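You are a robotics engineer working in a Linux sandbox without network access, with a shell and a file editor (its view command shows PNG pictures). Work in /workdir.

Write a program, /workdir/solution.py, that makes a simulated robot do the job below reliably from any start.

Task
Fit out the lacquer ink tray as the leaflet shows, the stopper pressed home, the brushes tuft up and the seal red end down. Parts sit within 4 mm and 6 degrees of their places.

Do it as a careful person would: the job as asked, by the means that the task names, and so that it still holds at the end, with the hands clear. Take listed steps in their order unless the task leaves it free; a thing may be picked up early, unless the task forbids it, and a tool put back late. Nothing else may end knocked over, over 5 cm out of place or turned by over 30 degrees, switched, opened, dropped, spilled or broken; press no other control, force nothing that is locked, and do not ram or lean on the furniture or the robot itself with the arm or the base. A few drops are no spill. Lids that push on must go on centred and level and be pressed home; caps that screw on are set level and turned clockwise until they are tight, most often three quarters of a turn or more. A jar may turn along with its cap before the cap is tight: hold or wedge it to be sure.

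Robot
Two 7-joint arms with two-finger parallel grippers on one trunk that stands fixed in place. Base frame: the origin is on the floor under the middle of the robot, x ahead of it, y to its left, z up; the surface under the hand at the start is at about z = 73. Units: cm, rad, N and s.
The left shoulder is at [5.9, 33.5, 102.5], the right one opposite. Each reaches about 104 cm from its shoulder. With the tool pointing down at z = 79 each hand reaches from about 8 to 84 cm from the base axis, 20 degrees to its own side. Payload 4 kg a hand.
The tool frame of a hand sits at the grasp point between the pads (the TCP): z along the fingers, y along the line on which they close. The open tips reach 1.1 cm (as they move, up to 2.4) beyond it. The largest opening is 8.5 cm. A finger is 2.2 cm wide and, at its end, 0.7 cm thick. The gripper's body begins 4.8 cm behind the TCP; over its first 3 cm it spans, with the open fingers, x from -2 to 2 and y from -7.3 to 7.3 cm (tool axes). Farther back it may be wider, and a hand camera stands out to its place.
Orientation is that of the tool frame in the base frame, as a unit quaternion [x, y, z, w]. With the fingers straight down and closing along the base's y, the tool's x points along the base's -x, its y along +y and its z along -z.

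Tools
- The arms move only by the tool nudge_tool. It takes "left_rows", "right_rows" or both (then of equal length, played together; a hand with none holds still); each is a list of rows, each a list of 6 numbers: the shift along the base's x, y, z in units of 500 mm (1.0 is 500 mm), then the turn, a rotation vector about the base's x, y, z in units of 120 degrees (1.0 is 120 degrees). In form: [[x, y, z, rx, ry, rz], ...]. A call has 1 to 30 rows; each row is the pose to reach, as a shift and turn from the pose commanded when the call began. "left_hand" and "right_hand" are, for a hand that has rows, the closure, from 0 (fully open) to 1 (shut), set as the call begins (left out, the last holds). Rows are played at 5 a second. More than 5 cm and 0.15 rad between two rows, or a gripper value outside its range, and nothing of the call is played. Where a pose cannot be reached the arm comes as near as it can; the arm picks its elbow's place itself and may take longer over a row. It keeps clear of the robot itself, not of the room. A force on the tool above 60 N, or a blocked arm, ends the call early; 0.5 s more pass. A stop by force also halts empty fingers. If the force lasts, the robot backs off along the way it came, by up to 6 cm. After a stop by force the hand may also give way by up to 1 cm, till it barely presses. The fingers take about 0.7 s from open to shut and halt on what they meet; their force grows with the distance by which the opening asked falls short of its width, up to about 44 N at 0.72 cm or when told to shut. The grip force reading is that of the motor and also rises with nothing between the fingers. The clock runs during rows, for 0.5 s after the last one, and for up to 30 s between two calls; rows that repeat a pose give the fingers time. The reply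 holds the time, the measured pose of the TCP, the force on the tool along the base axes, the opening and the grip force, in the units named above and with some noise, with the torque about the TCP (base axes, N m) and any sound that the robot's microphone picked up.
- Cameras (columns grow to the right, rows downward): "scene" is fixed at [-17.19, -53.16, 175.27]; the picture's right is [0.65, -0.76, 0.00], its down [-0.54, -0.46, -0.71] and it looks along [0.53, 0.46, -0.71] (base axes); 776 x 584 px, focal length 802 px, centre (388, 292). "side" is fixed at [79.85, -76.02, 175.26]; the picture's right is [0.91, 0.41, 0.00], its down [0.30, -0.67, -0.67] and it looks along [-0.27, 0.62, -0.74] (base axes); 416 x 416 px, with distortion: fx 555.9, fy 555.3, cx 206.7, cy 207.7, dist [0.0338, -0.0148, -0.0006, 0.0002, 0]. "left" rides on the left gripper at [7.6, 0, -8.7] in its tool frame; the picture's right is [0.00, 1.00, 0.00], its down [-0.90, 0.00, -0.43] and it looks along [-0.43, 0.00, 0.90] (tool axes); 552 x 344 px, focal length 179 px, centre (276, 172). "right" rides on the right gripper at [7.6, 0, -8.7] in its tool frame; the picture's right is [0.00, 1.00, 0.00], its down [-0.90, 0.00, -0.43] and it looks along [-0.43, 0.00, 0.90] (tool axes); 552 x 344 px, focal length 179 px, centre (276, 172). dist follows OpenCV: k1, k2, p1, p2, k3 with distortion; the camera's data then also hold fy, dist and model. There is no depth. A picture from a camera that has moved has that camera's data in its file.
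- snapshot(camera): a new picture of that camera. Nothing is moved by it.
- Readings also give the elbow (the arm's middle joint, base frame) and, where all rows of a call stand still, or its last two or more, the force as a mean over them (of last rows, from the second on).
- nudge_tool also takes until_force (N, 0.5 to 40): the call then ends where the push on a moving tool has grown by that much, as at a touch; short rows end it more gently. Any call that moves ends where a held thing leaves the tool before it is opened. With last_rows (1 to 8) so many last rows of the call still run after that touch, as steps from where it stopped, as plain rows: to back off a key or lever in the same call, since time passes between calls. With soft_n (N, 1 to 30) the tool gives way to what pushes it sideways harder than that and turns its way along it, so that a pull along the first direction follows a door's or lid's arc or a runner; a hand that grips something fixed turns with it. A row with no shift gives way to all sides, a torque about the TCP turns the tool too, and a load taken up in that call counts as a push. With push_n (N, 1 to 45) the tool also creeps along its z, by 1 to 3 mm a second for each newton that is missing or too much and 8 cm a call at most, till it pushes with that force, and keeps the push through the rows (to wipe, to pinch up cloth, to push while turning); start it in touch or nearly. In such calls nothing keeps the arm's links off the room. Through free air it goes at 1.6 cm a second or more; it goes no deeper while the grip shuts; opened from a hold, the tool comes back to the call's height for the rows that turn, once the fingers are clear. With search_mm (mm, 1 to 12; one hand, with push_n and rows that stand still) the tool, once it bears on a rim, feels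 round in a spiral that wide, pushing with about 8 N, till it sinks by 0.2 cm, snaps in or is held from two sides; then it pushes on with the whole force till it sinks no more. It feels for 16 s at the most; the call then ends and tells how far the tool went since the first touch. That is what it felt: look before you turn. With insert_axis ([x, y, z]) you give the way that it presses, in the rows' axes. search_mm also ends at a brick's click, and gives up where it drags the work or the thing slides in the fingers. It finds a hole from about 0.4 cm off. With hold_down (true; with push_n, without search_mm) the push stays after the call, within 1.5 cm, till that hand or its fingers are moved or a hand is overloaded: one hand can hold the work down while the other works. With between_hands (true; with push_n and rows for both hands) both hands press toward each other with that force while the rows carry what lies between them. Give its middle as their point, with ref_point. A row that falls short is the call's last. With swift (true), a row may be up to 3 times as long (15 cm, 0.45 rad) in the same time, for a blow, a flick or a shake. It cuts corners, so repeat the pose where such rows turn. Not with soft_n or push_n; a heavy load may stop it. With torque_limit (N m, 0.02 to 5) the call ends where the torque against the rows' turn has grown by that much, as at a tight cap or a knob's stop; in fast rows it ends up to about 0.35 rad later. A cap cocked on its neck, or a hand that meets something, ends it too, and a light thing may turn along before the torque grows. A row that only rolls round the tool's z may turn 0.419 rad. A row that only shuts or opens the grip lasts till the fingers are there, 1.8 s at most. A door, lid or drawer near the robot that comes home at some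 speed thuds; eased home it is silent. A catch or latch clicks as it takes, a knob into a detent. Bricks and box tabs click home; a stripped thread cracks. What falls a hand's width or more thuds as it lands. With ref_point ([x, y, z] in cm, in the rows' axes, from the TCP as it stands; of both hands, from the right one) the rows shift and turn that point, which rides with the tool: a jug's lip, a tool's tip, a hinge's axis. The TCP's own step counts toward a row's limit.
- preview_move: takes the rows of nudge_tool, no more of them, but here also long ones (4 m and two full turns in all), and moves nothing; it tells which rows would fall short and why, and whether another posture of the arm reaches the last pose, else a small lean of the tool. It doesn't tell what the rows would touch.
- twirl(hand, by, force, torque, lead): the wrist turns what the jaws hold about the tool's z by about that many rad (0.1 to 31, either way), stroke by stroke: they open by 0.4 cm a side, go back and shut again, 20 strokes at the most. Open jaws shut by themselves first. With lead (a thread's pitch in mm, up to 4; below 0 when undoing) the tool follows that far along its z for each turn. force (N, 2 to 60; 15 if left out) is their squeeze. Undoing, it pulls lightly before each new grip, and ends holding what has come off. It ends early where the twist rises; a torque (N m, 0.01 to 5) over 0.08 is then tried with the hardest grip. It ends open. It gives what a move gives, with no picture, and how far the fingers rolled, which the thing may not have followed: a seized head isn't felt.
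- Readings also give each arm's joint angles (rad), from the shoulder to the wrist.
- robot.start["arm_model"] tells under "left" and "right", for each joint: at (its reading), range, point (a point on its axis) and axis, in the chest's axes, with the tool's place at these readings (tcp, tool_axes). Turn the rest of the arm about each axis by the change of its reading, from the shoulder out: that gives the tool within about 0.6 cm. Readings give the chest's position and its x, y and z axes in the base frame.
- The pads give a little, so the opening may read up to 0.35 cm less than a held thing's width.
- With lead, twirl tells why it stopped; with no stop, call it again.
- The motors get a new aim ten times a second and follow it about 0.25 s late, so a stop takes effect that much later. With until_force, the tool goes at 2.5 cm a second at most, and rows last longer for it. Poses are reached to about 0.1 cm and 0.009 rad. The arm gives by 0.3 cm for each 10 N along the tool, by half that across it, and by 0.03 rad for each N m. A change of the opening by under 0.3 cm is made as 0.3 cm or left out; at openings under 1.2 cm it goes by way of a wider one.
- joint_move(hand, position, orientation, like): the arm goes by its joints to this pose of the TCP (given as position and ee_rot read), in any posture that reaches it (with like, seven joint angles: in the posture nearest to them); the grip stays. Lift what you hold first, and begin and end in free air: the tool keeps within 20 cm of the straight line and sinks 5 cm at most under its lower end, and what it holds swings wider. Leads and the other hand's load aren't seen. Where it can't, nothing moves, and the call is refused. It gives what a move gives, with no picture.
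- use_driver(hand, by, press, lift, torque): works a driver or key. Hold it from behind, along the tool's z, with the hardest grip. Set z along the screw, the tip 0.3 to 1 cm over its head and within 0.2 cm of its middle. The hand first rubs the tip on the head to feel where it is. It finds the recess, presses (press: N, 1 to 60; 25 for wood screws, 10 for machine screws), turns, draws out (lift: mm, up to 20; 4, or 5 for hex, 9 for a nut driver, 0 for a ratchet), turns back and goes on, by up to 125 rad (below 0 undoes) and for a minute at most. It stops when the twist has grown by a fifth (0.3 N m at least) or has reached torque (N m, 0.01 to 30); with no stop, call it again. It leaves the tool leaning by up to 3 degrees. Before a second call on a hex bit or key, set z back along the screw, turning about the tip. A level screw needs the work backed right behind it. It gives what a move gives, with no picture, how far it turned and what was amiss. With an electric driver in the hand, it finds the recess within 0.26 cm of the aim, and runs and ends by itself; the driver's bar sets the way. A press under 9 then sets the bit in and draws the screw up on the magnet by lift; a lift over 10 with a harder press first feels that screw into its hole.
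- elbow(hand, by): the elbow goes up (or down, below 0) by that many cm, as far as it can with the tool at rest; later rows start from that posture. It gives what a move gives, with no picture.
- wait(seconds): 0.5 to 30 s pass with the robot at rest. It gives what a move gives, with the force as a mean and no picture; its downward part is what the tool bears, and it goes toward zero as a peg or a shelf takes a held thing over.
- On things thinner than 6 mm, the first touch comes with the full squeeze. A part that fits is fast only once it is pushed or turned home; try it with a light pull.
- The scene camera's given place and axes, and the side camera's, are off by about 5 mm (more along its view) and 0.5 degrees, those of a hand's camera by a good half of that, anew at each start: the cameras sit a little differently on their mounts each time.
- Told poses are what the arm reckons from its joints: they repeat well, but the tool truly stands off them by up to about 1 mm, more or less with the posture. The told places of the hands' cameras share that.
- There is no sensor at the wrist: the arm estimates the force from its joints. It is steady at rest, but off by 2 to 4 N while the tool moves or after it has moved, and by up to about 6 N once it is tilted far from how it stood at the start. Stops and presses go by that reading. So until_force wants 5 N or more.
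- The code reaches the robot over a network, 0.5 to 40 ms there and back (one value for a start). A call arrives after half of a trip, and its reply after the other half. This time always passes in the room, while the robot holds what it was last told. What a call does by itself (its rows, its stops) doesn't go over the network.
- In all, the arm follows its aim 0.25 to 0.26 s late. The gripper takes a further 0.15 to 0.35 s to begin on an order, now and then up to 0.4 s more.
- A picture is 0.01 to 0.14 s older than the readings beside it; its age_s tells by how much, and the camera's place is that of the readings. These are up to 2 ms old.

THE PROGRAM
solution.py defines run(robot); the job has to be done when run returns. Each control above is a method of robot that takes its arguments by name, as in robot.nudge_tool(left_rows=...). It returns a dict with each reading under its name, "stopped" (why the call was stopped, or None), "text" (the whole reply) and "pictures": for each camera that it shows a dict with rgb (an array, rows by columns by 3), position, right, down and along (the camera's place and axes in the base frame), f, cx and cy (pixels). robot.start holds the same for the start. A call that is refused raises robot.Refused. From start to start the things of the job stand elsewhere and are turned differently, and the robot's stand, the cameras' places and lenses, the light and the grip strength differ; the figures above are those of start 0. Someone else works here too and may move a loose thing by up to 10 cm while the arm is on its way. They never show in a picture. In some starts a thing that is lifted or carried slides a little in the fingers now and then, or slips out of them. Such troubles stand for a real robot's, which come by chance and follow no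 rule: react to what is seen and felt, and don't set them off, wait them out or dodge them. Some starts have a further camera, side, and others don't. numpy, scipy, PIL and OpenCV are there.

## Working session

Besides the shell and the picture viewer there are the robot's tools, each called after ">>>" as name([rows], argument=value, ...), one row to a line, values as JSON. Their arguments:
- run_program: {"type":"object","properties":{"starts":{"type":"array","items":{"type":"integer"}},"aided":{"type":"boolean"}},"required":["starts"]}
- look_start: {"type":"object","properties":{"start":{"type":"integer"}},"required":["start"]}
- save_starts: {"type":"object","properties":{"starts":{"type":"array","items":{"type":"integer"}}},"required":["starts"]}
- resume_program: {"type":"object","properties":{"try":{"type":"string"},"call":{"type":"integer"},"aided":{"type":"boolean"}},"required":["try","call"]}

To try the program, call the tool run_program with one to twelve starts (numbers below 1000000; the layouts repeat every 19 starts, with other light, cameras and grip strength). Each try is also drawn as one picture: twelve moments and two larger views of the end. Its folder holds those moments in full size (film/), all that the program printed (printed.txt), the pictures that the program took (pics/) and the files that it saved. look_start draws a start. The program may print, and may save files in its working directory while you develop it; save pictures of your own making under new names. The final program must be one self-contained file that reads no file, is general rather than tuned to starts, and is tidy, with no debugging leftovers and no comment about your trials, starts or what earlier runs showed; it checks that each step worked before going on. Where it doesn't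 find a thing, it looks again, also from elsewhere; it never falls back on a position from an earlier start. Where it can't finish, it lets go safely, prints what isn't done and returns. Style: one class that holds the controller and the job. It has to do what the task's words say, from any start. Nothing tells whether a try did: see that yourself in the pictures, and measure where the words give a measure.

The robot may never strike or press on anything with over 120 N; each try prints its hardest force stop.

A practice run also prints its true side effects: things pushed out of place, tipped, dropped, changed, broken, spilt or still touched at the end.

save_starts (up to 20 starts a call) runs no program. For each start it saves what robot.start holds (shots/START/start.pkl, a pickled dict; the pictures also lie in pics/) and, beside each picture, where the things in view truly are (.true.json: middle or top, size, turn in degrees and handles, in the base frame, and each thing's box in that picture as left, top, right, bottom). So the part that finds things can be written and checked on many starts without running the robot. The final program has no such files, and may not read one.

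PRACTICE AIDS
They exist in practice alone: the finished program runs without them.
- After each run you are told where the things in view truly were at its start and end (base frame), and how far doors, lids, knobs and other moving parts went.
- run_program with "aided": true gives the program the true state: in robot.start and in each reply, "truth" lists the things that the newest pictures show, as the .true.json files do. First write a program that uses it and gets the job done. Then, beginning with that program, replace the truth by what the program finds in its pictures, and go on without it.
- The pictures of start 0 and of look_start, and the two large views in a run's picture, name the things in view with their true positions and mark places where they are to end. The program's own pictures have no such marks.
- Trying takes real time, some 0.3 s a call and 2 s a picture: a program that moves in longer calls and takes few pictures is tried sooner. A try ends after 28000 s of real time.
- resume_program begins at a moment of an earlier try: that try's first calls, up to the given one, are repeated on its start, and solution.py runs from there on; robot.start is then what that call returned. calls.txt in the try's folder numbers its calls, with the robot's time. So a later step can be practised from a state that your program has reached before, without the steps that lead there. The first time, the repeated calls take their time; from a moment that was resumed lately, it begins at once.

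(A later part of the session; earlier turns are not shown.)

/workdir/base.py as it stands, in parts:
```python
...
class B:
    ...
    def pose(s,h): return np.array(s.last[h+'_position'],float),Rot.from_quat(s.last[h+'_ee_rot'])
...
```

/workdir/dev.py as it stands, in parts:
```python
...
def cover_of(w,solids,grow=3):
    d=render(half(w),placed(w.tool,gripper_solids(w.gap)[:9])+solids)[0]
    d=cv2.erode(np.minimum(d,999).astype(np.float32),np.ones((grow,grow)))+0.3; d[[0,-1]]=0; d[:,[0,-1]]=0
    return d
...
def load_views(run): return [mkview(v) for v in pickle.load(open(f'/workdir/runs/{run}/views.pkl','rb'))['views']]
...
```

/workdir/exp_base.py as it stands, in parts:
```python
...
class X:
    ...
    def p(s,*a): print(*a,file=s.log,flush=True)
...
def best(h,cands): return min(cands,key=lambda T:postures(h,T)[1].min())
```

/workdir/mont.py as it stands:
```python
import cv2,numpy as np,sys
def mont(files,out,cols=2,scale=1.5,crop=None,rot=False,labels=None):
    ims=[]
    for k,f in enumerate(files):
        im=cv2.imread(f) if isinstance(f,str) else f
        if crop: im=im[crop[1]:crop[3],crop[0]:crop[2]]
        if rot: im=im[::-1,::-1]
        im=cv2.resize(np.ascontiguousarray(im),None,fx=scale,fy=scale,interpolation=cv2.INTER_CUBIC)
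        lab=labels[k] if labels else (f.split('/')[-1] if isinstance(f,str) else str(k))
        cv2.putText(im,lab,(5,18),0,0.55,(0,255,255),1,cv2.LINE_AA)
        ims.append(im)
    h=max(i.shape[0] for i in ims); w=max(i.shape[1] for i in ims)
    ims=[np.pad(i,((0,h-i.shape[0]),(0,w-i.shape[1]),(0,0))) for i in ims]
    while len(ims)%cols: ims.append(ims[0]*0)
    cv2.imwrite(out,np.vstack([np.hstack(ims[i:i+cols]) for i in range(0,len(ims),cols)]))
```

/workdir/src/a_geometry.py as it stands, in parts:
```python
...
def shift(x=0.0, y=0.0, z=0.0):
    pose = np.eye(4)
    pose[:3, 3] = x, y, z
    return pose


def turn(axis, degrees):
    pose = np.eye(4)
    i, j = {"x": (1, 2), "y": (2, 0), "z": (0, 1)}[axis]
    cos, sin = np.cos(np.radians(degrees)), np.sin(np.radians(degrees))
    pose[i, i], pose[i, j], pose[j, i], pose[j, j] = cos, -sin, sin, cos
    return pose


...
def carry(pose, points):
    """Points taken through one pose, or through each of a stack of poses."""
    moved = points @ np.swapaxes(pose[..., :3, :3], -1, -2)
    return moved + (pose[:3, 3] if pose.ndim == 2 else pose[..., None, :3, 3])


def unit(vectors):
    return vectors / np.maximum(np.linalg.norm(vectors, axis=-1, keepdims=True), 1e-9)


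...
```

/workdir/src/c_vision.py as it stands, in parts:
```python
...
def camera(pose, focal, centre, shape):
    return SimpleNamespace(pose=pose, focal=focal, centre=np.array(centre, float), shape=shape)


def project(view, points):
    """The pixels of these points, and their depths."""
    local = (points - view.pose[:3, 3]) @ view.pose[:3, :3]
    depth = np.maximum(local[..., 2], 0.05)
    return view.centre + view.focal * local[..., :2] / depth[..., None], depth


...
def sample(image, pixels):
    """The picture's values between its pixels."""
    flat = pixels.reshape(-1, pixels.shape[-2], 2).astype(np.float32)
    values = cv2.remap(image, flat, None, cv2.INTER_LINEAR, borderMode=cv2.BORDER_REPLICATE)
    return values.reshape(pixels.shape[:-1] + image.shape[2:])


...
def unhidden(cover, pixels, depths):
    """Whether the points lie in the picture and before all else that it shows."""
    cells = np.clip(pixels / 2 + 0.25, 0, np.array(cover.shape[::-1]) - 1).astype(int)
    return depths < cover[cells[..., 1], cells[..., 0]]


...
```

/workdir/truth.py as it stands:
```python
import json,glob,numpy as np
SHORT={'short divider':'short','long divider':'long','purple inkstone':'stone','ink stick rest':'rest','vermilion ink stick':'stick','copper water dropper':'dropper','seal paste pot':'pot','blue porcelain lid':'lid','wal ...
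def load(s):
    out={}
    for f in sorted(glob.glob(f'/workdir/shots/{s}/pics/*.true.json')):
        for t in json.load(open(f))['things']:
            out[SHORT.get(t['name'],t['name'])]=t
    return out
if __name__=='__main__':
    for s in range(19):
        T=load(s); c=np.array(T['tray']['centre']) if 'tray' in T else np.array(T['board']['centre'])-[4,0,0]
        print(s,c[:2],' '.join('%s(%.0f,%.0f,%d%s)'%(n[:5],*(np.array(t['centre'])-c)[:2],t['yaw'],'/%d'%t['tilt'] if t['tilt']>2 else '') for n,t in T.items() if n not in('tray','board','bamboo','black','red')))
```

View /workdir/v/a.png

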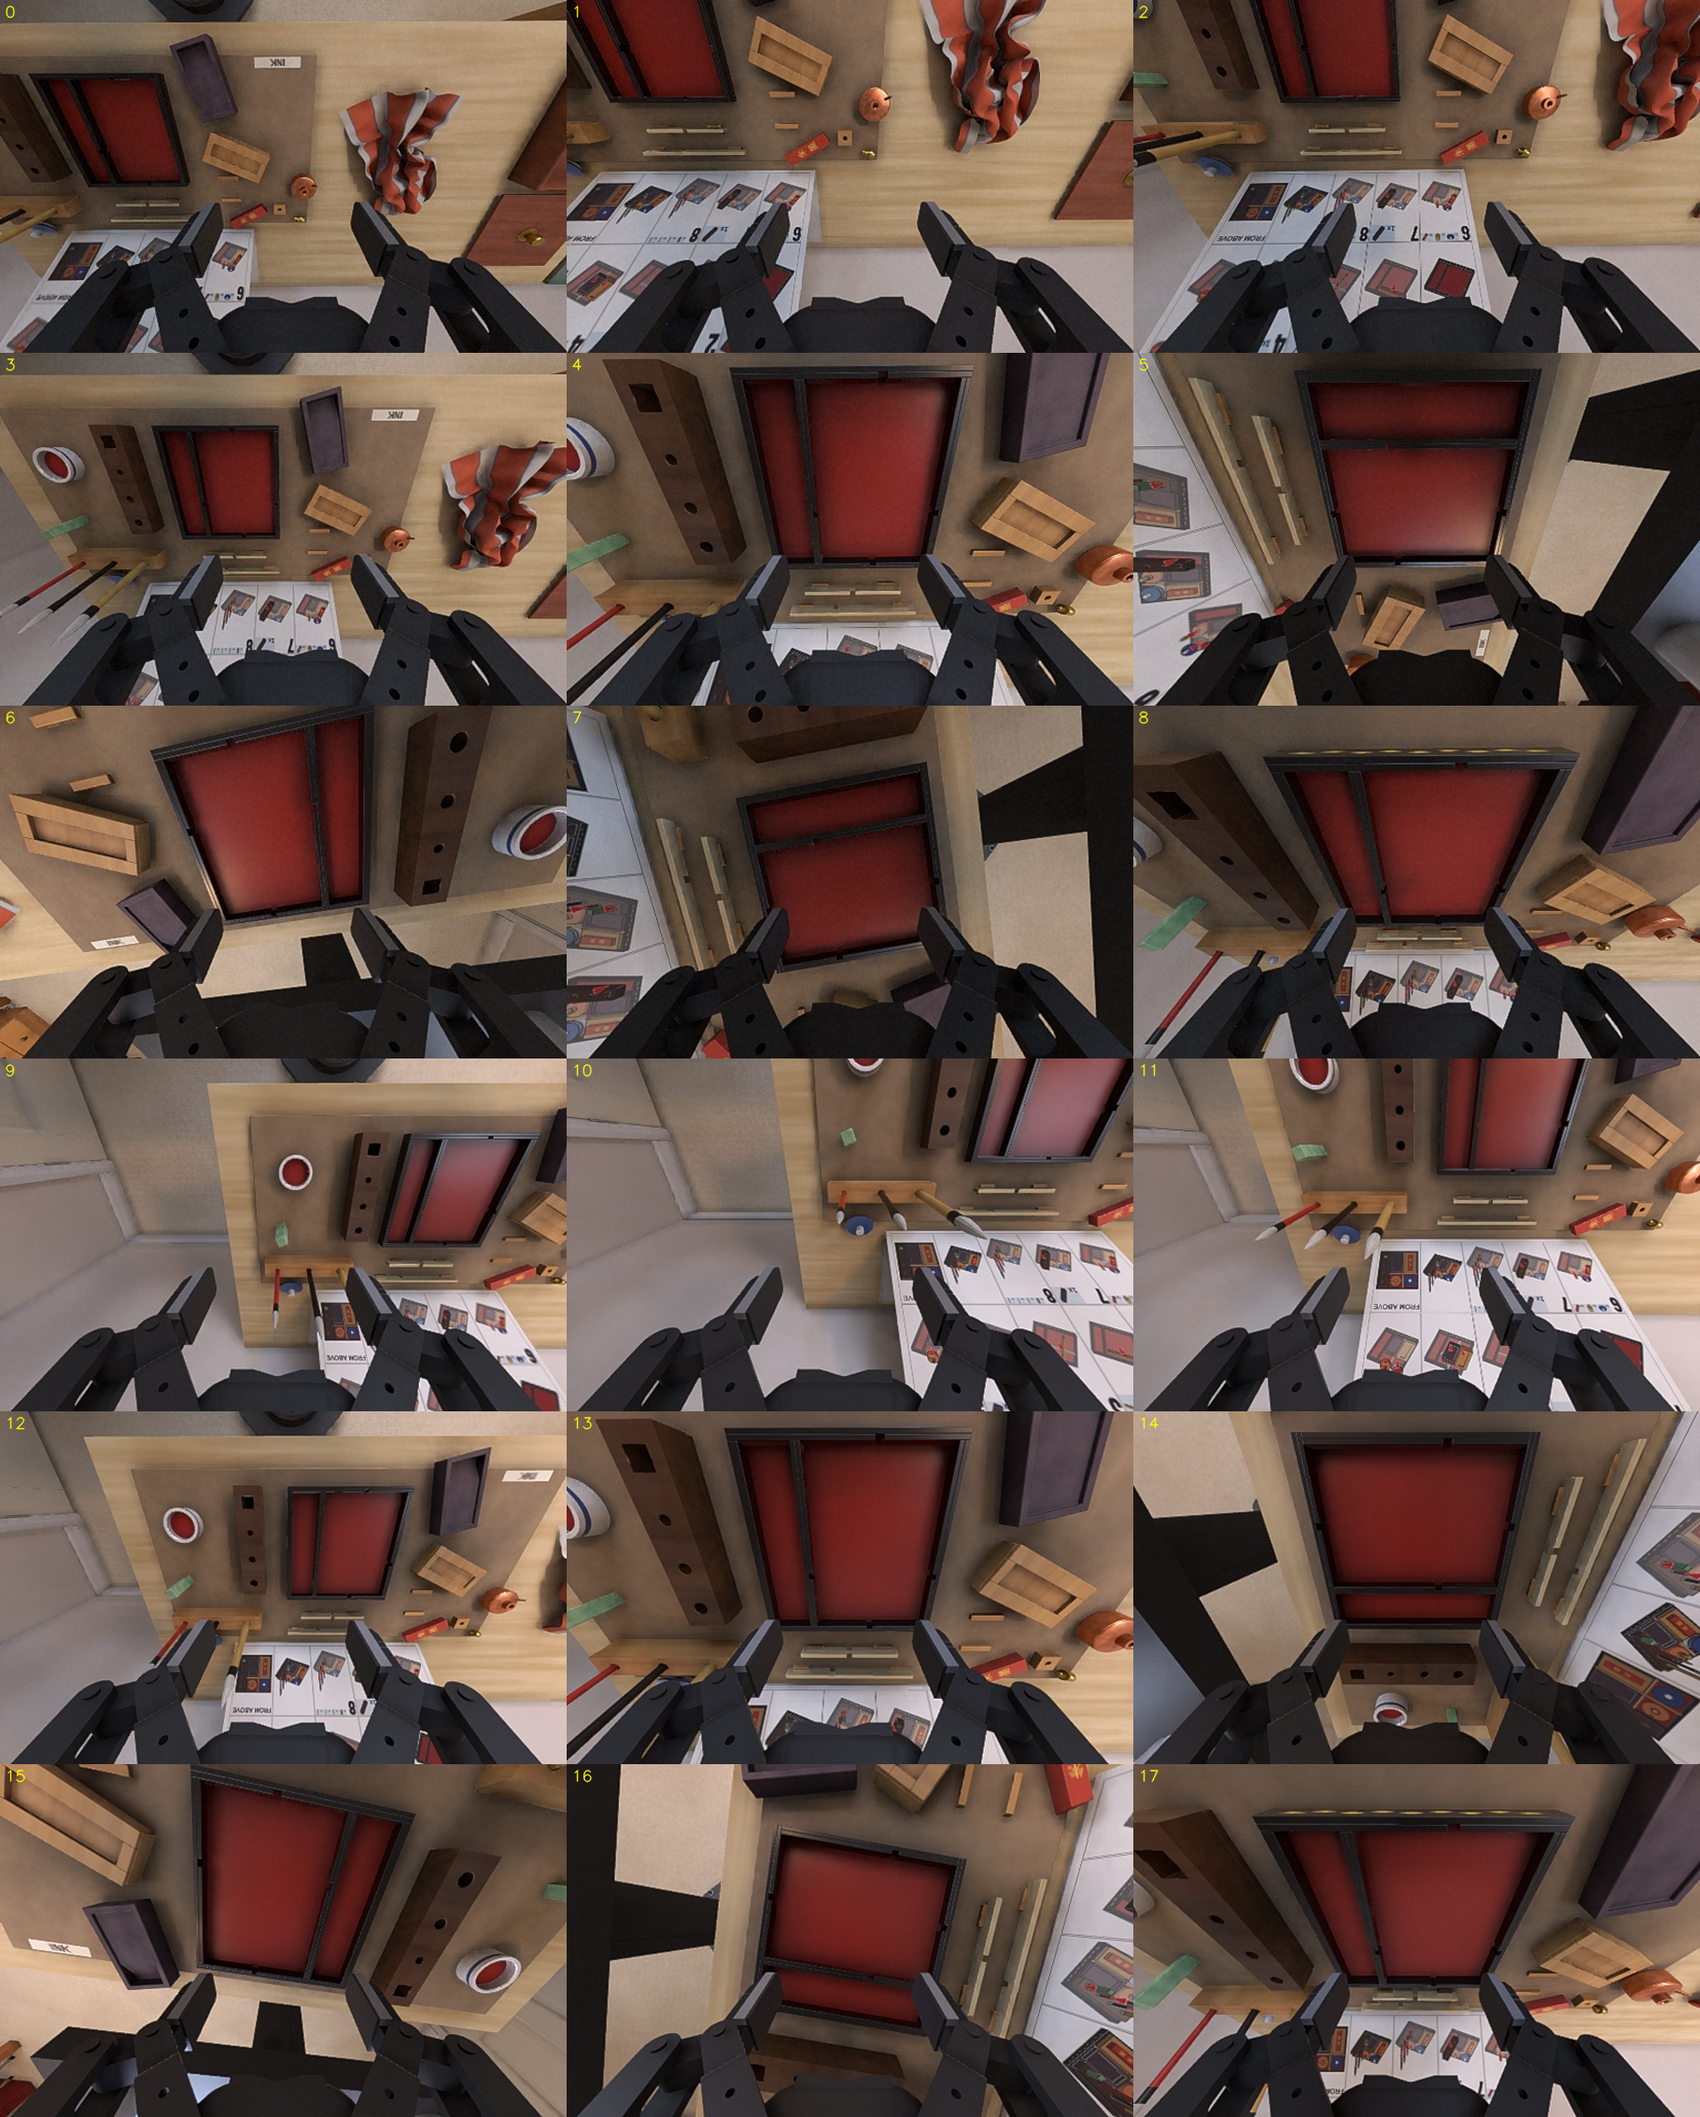

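```bash
cd /workdir && cat > t_leaf.py <<'E'
from dev import *
import json
ims=[]
for s in range(19):
    T=load_truth(s); c=np.array(T['board']['centre'])-[4,0,0]; B=shift(c[0],c[1],73.9)@turn('z',-90)
    S=pickle.load(open(f'shots/{s}/start.pkl','rb')); p=S['pictures']['scene']
    P=shift(*p['position']); P[:3,:3]=np.array([p['right'],p['down'],p['along']]).T
    w=camera(P,p['f'],(p['cx']-.5,p['cy']-.5),p['rgb'].shape[:2])
    a,b=np.meshgrid(np.arange(-24,24,.125),np.arange(32,0,-.125))
    pts=np.stack([a,22.3+b*0.56,-0.9+b*0.83],-1)
    ims.append(sample(np.ascontiguousarray(p['rgb'][:,:,::-1]),project(w,carry(B,pts))[0]))
mont(ims,'v/a.png',cols=5,scale=1.0)
S=pickle.load(open('colours.pkl','rb'))
for m,x in S.items():
    if m=='ref': continue
    x=x+[0,.14,.19]; md=np.median(x,0); u=unit(md[1:]); r=(x[:,1:]-md[1:])@u; t=(x[:,1:]-md[1:])@[-u[1],u[0]]
    f=lambda v: np.percentile(abs(v),[68,90])
    print('%-12s'%m,len(x),md,f(x[:,0]-md[0]),f(r),f(t),np.corrcoef(x[:,0],r)[0,1].round(2))
E
python t_leaf.py; tail -25 runs/008_start6/log.txt | cut -c1-220; ls runs/008_start6
```

```text
other        29700 [0.27 0.04 0.07] [0.39 1.1 ] [0.09 0.21] [0.02 0.05] -0.25
board        29700 [0.01 0.14 0.19] [0.19 0.37] [0.04 0.07] [0.01 0.02] -0.02
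table        29700 [0.51 0.09 0.21] [0.22 0.47] [0.07 0.14] [0.01 0.03] 0.09
paper        25500 [ 0.56 -0.   -0.  ] [0.31 0.75] [0.07 0.22] [0.02 0.09] 0.52
gripper      29700 [-0.65  0.01 -0.01] [0.64 1.26] [0.03 0.06] [0.09 0.18] -0.23
lacquer      29550 [-0.95  0.11  0.01] [0.52 0.85] [0.19 0.58] [0.07 0.14] -0.73
red lacquer  29550 [-0.46  0.87  0.09] [0.29 0.58] [0.19 0.38] [0.05 0.1 ] -0.51
beech        29076 [-0.01  0.26  0.39] [0.23 0.41] [0.06 0.1 ] [0.02 0.03] -0.34
paulownia    26665 [0.25 0.09 0.21] [0.27 0.48] [0.05 0.09] [0.02 0.03] -0.56
stone        25436 [-0.42  0.14 -0.09] [0.47 0.87] [0.03 0.06] [0.05 0.1 ] -0.3
wood         17073 [0.1  0.25 0.36] [0.59 0.96] [0.08 0.13] [0.02 0.03] -0.6
white        18183 [0.36 0.   0.  ] [0.32 0.53] [0.07 0.13] [0.02 0.06] -0.16
paste        8464 [-0.59  1.    0.04] [0.16 0.33] [0.06 0.14] [0.03 0.06] -0.01
cobalt       14349 [-0.22 -0.22 -0.45] [0.13 0.24] [0.1  0.18] [0.04 0.06] -0.01
copper       17038 [-0.11  0.49  0.38] [0.45 0.7 ] [0.17 0.29] [0.04 0.09] -0.73
hole         20179 [-1.65  0.35  0.17] [0.35 0.56] [0.16 0.29] [0.11 0.17] 0.51
brass        925 [-0.24  0.23  0.75] [0.44 0.66] [0.27 0.47] [0.03 0.07] -0.88
vermilion    16558 [-0.3   0.83  0.19] [0.35 0.66] [0.2  0.37] [0.11 0.21] -0.6
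walnut       26874 [-0.61  0.28  0.24] [0.34 0.52] [0.1  0.15] [0.04 0.06] -0.68
jade         14523 [ 0.07 -0.21  0.24] [0.23 0.41] [0.04 0.07] [0.05 0.11] -0.14
bamboo       12625 [0.05 0.2  0.47] [0.2  0.32] [0.05 0.09] [0.02 0.03] -0.47
stopped in row 2 (left hand): it sank and bears again, or is held from two sides; the commanded pose is now the measured one
RES search stone off (0, 0, 0) first 1.35 then [-0.12 -0.09  0.65 -0.11 -2.85  0.34] in 3.2 s F [1.2, -1.3, -0.9] stopped in row 2 (left hand): it sank and bears again, or is
move left t 90.8 [47.63  1.11 81.22] err [0.   0.01 0.01] [-0.  2. -0.] F [1.7, 0.4, -3.2] gap 5.57 27.0 None
move left t 91.7 [47.75  1.32 80.57] err [-0.05 -0.03  0.05] [2. 6. 0.] F [0.2, -0.8, -3.4] gap 5.57 26.8 None
move left t 93.4 [47.75  1.32 77.87] err [ 0.01 -0.02  1.13] [ 2. -2.  0.] F [0.3, -0.6, -0.7] gap 5.57 26.3 stopped in row 6 (left hand): the force on the tool changed by as much as was asked; the commanded pose now lie
0.0, 1.0]]
stopped in row 2 (left hand): it sank and bears again, or is held from two sides; the commanded pose is now the measured one
RES search stone off (0, 0.12, 0) first 0.83 then [-0.38 -0.21  0.15  0.57  2.51  0.23] in 6.6 s F [2.0, 0.7, 0.9] stopped in row 2 (left hand): it sank and bears again, or is truth [-3.7 -1.   1.1] 2
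move left t 101.2 [47.37  0.99 80.72] err [0.03 0.   0.06] [-4. -6.  2.] F [1.4, -0.8, -2.8] gap 5.57 27.3 None
move left t 102.1 [47.6   1.1  80.57] err [ 0.   -0.06  0.03] [ 2. -4. -1.] F [-0.5, -0.6, -0.9] gap 5.57 27.0 None
move left t 103.9 [47.6   1.1  77.87] err [-0.01 -0.03  0.9 ] [  2. -12.   1.] F [-0.6, -0.9, 0.6] gap 5.57 26.5 stopped in row 6 (left hand): the force on the tool changed by as much as was asked; the commanded pose now
RES search stone off (0.15, -0.1, 0.4) first 0.60
move left t 105.0 [47.59  1.07 81.17] err [ 0.06  0.01 -0.03] [-6.  8. -2.] F [0.6, 0.1, -1.4] gap 5.57 26.2 None
move left t 105.9 [47.75  1.2  80.57] err [ 0.05  0.03 -0.  ] [-6.  8. -4.] F [1.0, -1.4, -3.2] gap 5.57 27.2 None
move left t 107.6 [47.75  1.2  77.87] err [0.03 0.08 1.02] [-6.  8. -2.] F [0.0, -0.4, -0.3] gap 5.57 26.6 stopped in row 6 (left hand): the force on the tool changed by as much as was asked; the commanded pose now lies 
0]]
stopped in row 2 (left hand): it sank and bears again, or is held from two sides; the commanded pose is now the measured one
RES search stone off (0, 0, -0.8) first 0.72 then [-0.14  0.57 -0.09 -0.57  2.62  1.71] in 7.8 s F [2.2, -0.1, -1.1] stopped in row 2 (left hand): it sank and bears again, or is
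move left t 116.5 [47.61  1.77 80.48] err [ 0.01 -0.01 -0.02] [0. 0. 0.] F [0.5, -1.0, -1.2] gap 5.57 26.6 None
move left t 117.4 [47.75  1.2  80.57] err [ 0.05 -0.04 -0.02] [ 4.  2. -2.] F [-1.2, 1.3, -1.3] gap 5.57 27.2 None
move left t 119.2 [47.75  1.2  77.87] err [-0.08 -0.09  0.87] [ 2. -6.  0.] F [-0.6, 0.2, 0.2] gap 5.57 26.7 stopped in row 6 (left hand): the force on the tool changed by as much as was asked; the commanded pose now lie
RES search stone off (0, 0, 0) first 0.57
move left t 120.9 [47.67  1.11 78.74] err [0.06 0.08 0.  ] [0. 0. 0.] F [0.6, 0.7, 1.0] gap 6.65 0.1 None
move left t 122.2 [47.67  1.11 87.74] err [ 0.05  0.08 -0.03] [0. 4. 0.] F [0.7, 0.8, 1.6] gap 6.65 0.2 None
RES final stone [-3.2 -0.9  1.5] -90.0 8 tray [-0.3 -0.1  0. ]
calls.txt
film
film.png
log.txt
pics
printed.txt
solution.py
views.pkl
```

View /workdir/v/a.png

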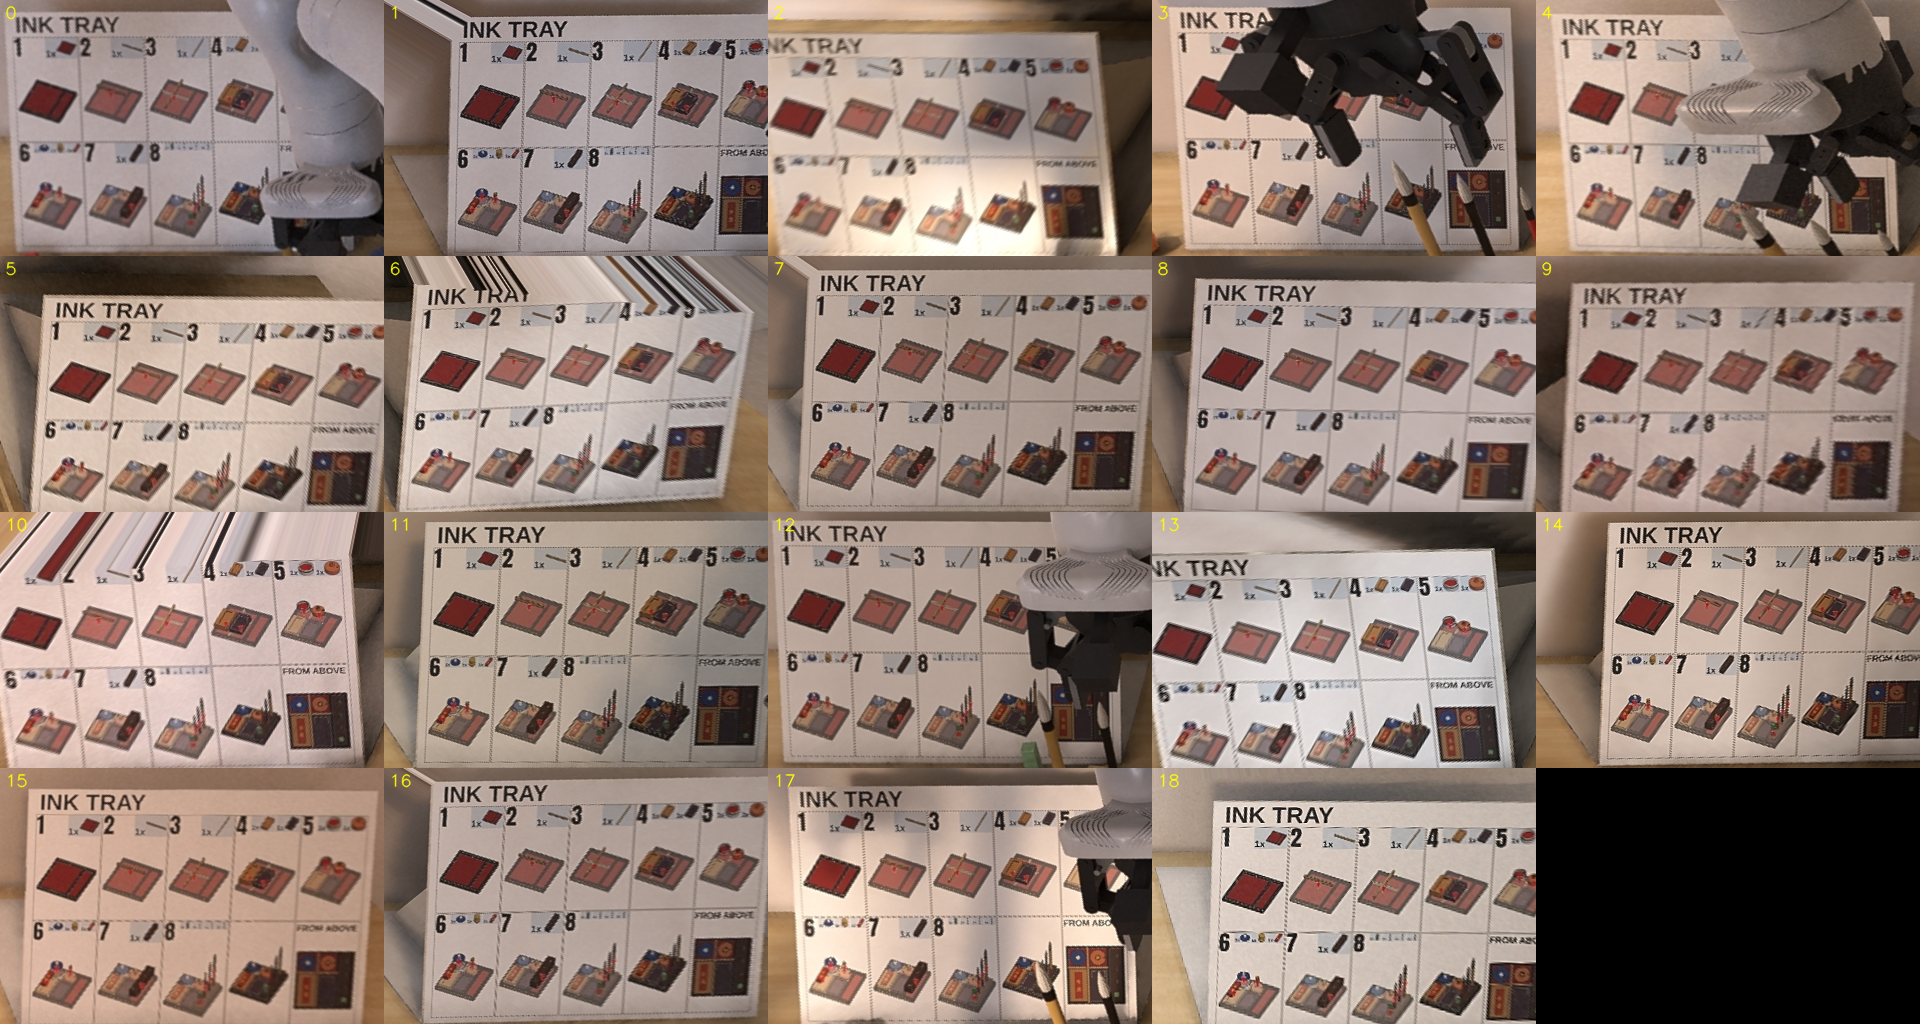

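```bash
cd /workdir && cat > t_leaf2.py <<'E'
from dev import *
ims=[]
for s in range(10):
    V=[w for w in load_views(f'005_start{s}') if w.tag=='survey']
    T=load_truth(s); c=np.array(T['board']['centre'])-[4,0,0]; B=shift(c[0],c[1],73.9)@turn('z',-90)
    a,b=np.meshgrid(np.arange(-60,50,.2),np.arange(46,-22,-.2))
    pts=carry(B,np.stack([a,b,0*a-0.9],-1).reshape(-1,3)).reshape(*a.shape,3)
    acc=np.zeros(a.shape+(3,)); best=np.full(a.shape,1e9)
    for w in V:
        px,d=project(w,pts); ok=unhidden(cover_of(w,[],7),px,d); dist=np.linalg.norm(pts-w.pose[:3,3],axis=-1)
        use=ok&(dist<best); acc[use]=sample(np.ascontiguousarray(w.rgb[:,:,::-1]),px)[use]; best[use]=dist[use]
    im=acc.astype(np.uint8)
    for v in (20,25,30): cv2.line(im,(0,int((46-v)*5)),(549,int((46-v)*5)),(0,255,0),1)
    for u in (-40,-20,0,20,40): cv2.line(im,(int((u+60)*5),0),(int((u+60)*5),10),(0,255,0),2)
    ims.append(im)
mont(ims,'v/a.png',cols=3,scale=1.1)
E
python t_leaf2.py
```

```text
(no output)
```

View /workdir/v/a.png

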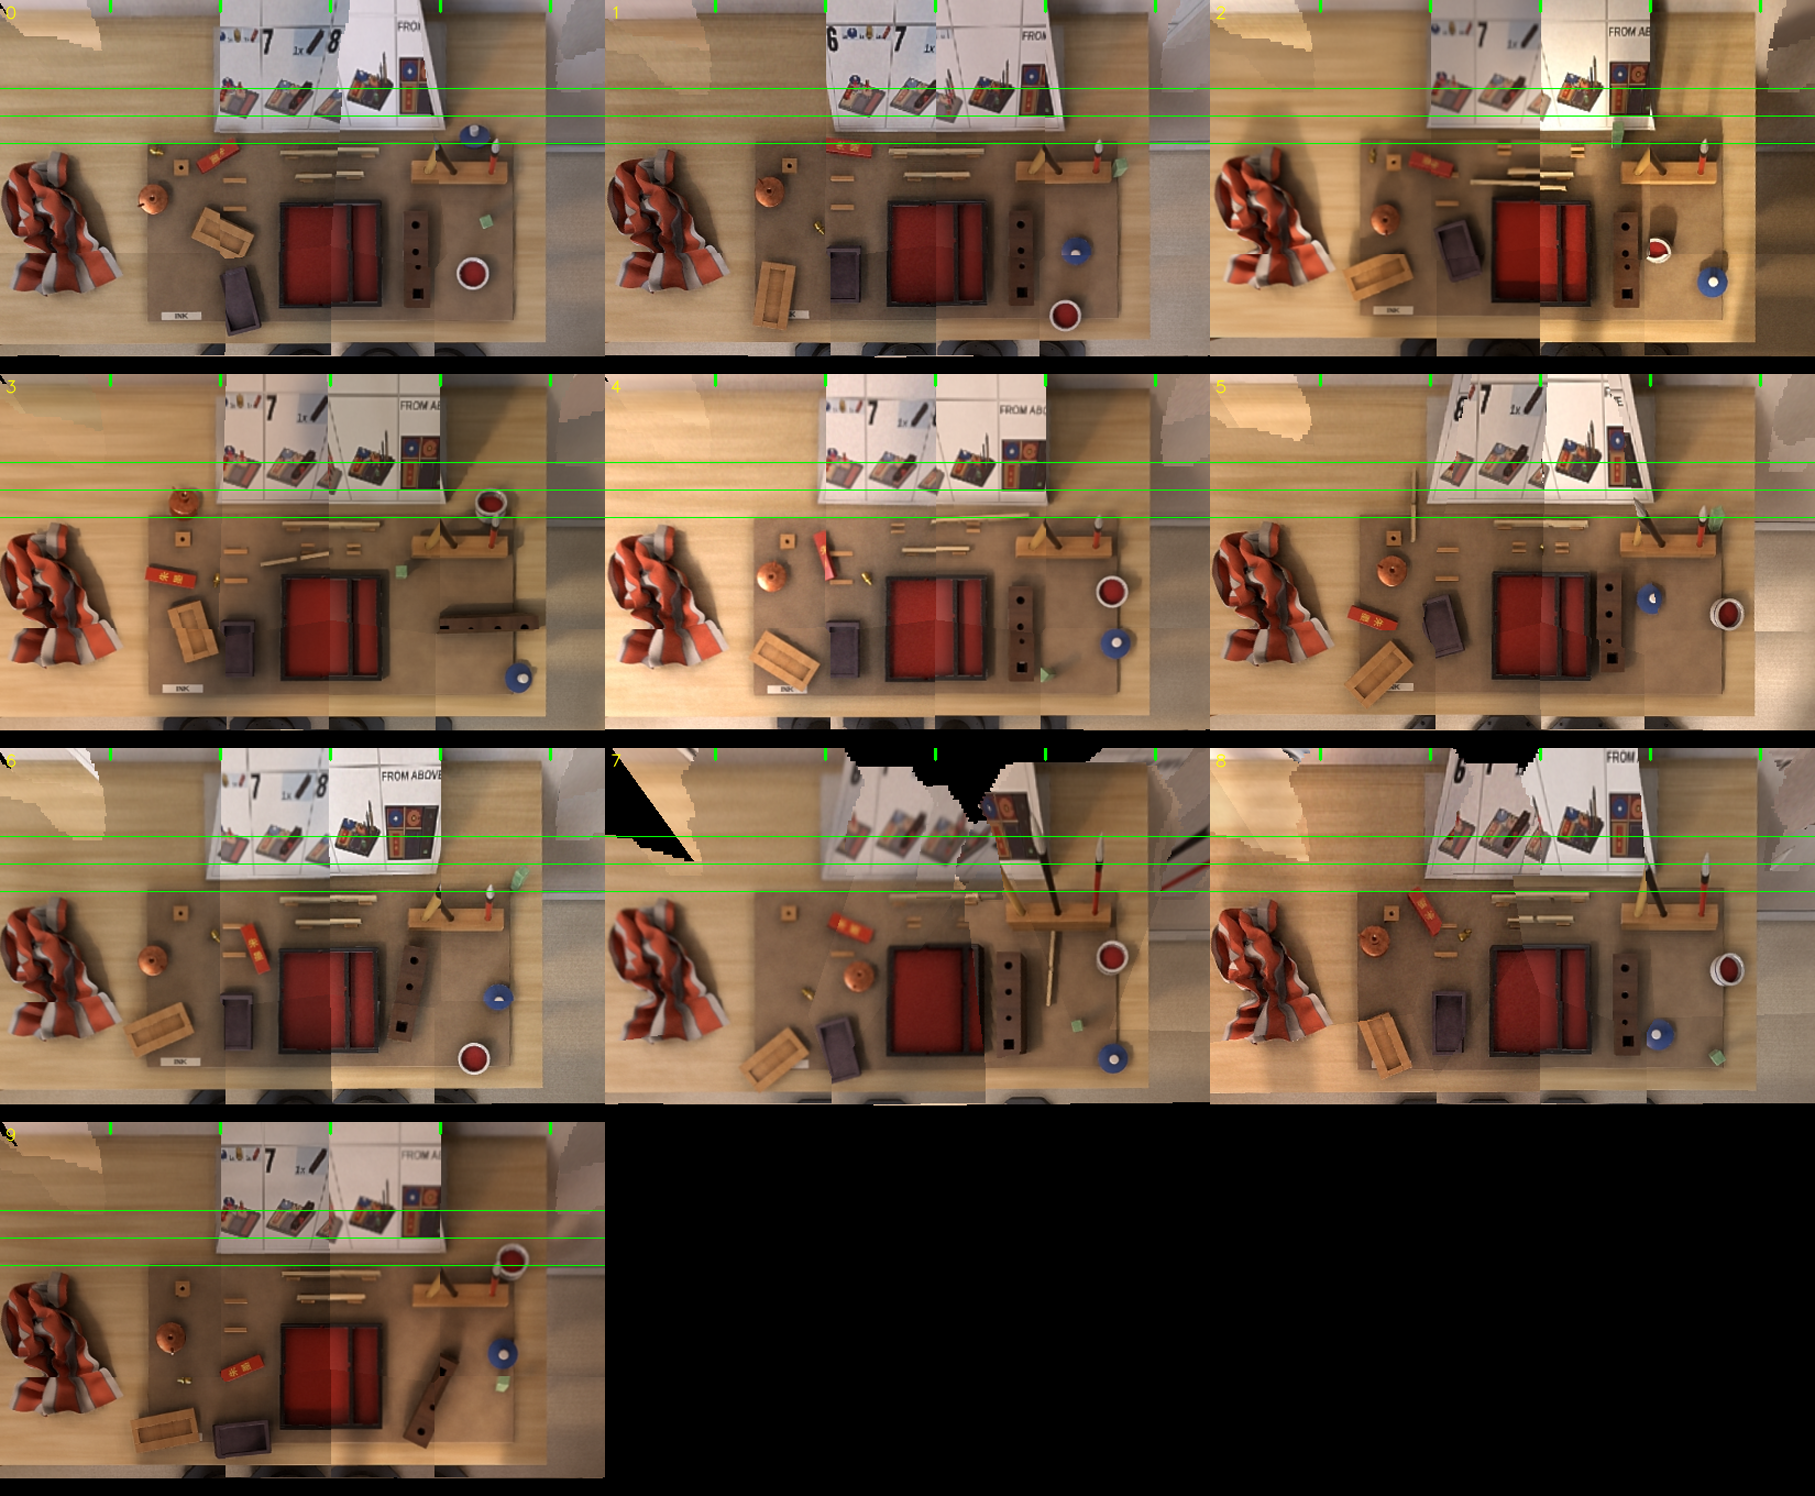

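```bash
cd /workdir && cat > t_leaf3.py <<'E'
from dev import *
for s in (0,1,2,5,9):
    V=[w for w in load_views(f'005_start{s}') if w.tag=='survey']
    T=load_truth(s); c=np.array(T['board']['centre'])-[4,0,0]; B=shift(c[0],c[1],73.9)@turn('z',-90)
    A,Bv=V[2],V[6]; CA,CB=cover_of(A,[],7),cover_of(Bv,[],7); res=[]
    a,b=np.meshgrid(np.arange(-14,12,.2),np.arange(1,22,.2))
    for sl in range(30,80,2):
        for v0 in np.arange(20,26,.4):
            pts=carry(B,np.stack([a,v0+b*np.cos(np.radians(sl)),-0.9+b*np.sin(np.radians(sl))],-1).reshape(-1,3))
            (p,d),(q,e)=project(A,pts),project(Bv,pts); ok=unhidden(CA,p,d)&unhidden(CB,q,e)
            if ok.sum()>1500: res.append((np.corrcoef(sample(A.image,p[ok])[:,1],sample(Bv.image,q[ok])[:,1])[0,1].round(2),sl,v0.round(1),ok.sum()))
    print(s,sorted(res)[-2:])
    p=pickle.load(open(f'shots/{s}/start.pkl','rb'))['pictures']['scene']; print({k:v for k,v in p.items() if k!='rgb'},p['rgb'].shape)
E
python t_leaf3.py | sed 's/np.float64//g;s/np.int64//g'
```

```text
0 [((0.87), 58, (21.6), (5287)), ((0.87), 60, (22.0), (5152))]
{'position': array([-17.19, -53.16, 175.27]), 'right': array([ 0.65, -0.76,  0.  ]), 'down': array([-0.54, -0.46, -0.71]), 'along': array([ 0.53,  0.46, -0.71]), 'f': 802.3, 'cx': 388.0, 'cy': 292.0, 'age_s': 0.097} (584, 776, 3)
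1 [((0.9), 56, (20.4), (6631)), ((0.9), 58, (20.8), (6501))]
{'position': array([  7.32,  64.93, 145.15]), 'right': array([-0.89, -0.45,  0.  ]), 'down': array([-0.31,  0.61, -0.73]), 'along': array([ 0.33, -0.65, -0.69]), 'f': 752.2, 'cx': 388.0, 'cy': 292.0, 'age_s': 0.046} (584, 776, 3)
2 [((0.87), 60, (22.0), (5813)), ((0.87), 62, (22.0), (5968))]
{'position': array([ 69.04, -85.5 , 172.18]), 'right': array([0.95, 0.3 , 0.  ]), 'down': array([ 0.22, -0.69, -0.69]), 'along': array([-0.21,  0.66, -0.72]), 'f': 802.3, 'cx': 388.0, 'cy': 292.0, 'age_s': 0.052} (584, 776, 3)
5 [((0.95), 64, (22.0), (3722)), ((0.96), 56, (20.8), (4160))]
{'position': array([ 79.9 ,  74.63, 188.03]), 'right': array([-0.9 ,  0.44,  0.  ]), 'down': array([ 0.36,  0.73, -0.58]), 'along': array([-0.26, -0.52, -0.81]), 'f': 802.3, 'cx': 388.0, 'cy': 292.0, 'age_s': 0.048} (584, 776, 3)
9 [((0.94), 58, (21.6), (5932)), ((0.95), 60, (22.0), (5822))]
{'position': array([  1.1 , 132.02, 175.62]), 'right': array([-0.94, -0.34,  0.  ]), 'down': array([-0.18,  0.5 , -0.85]), 'along': array([ 0.29, -0.8 , -0.53]), 'f': 802.3, 'cx': 388.0, 'cy': 292.0, 'age_s': 0.121} (584, 776, 3)
```

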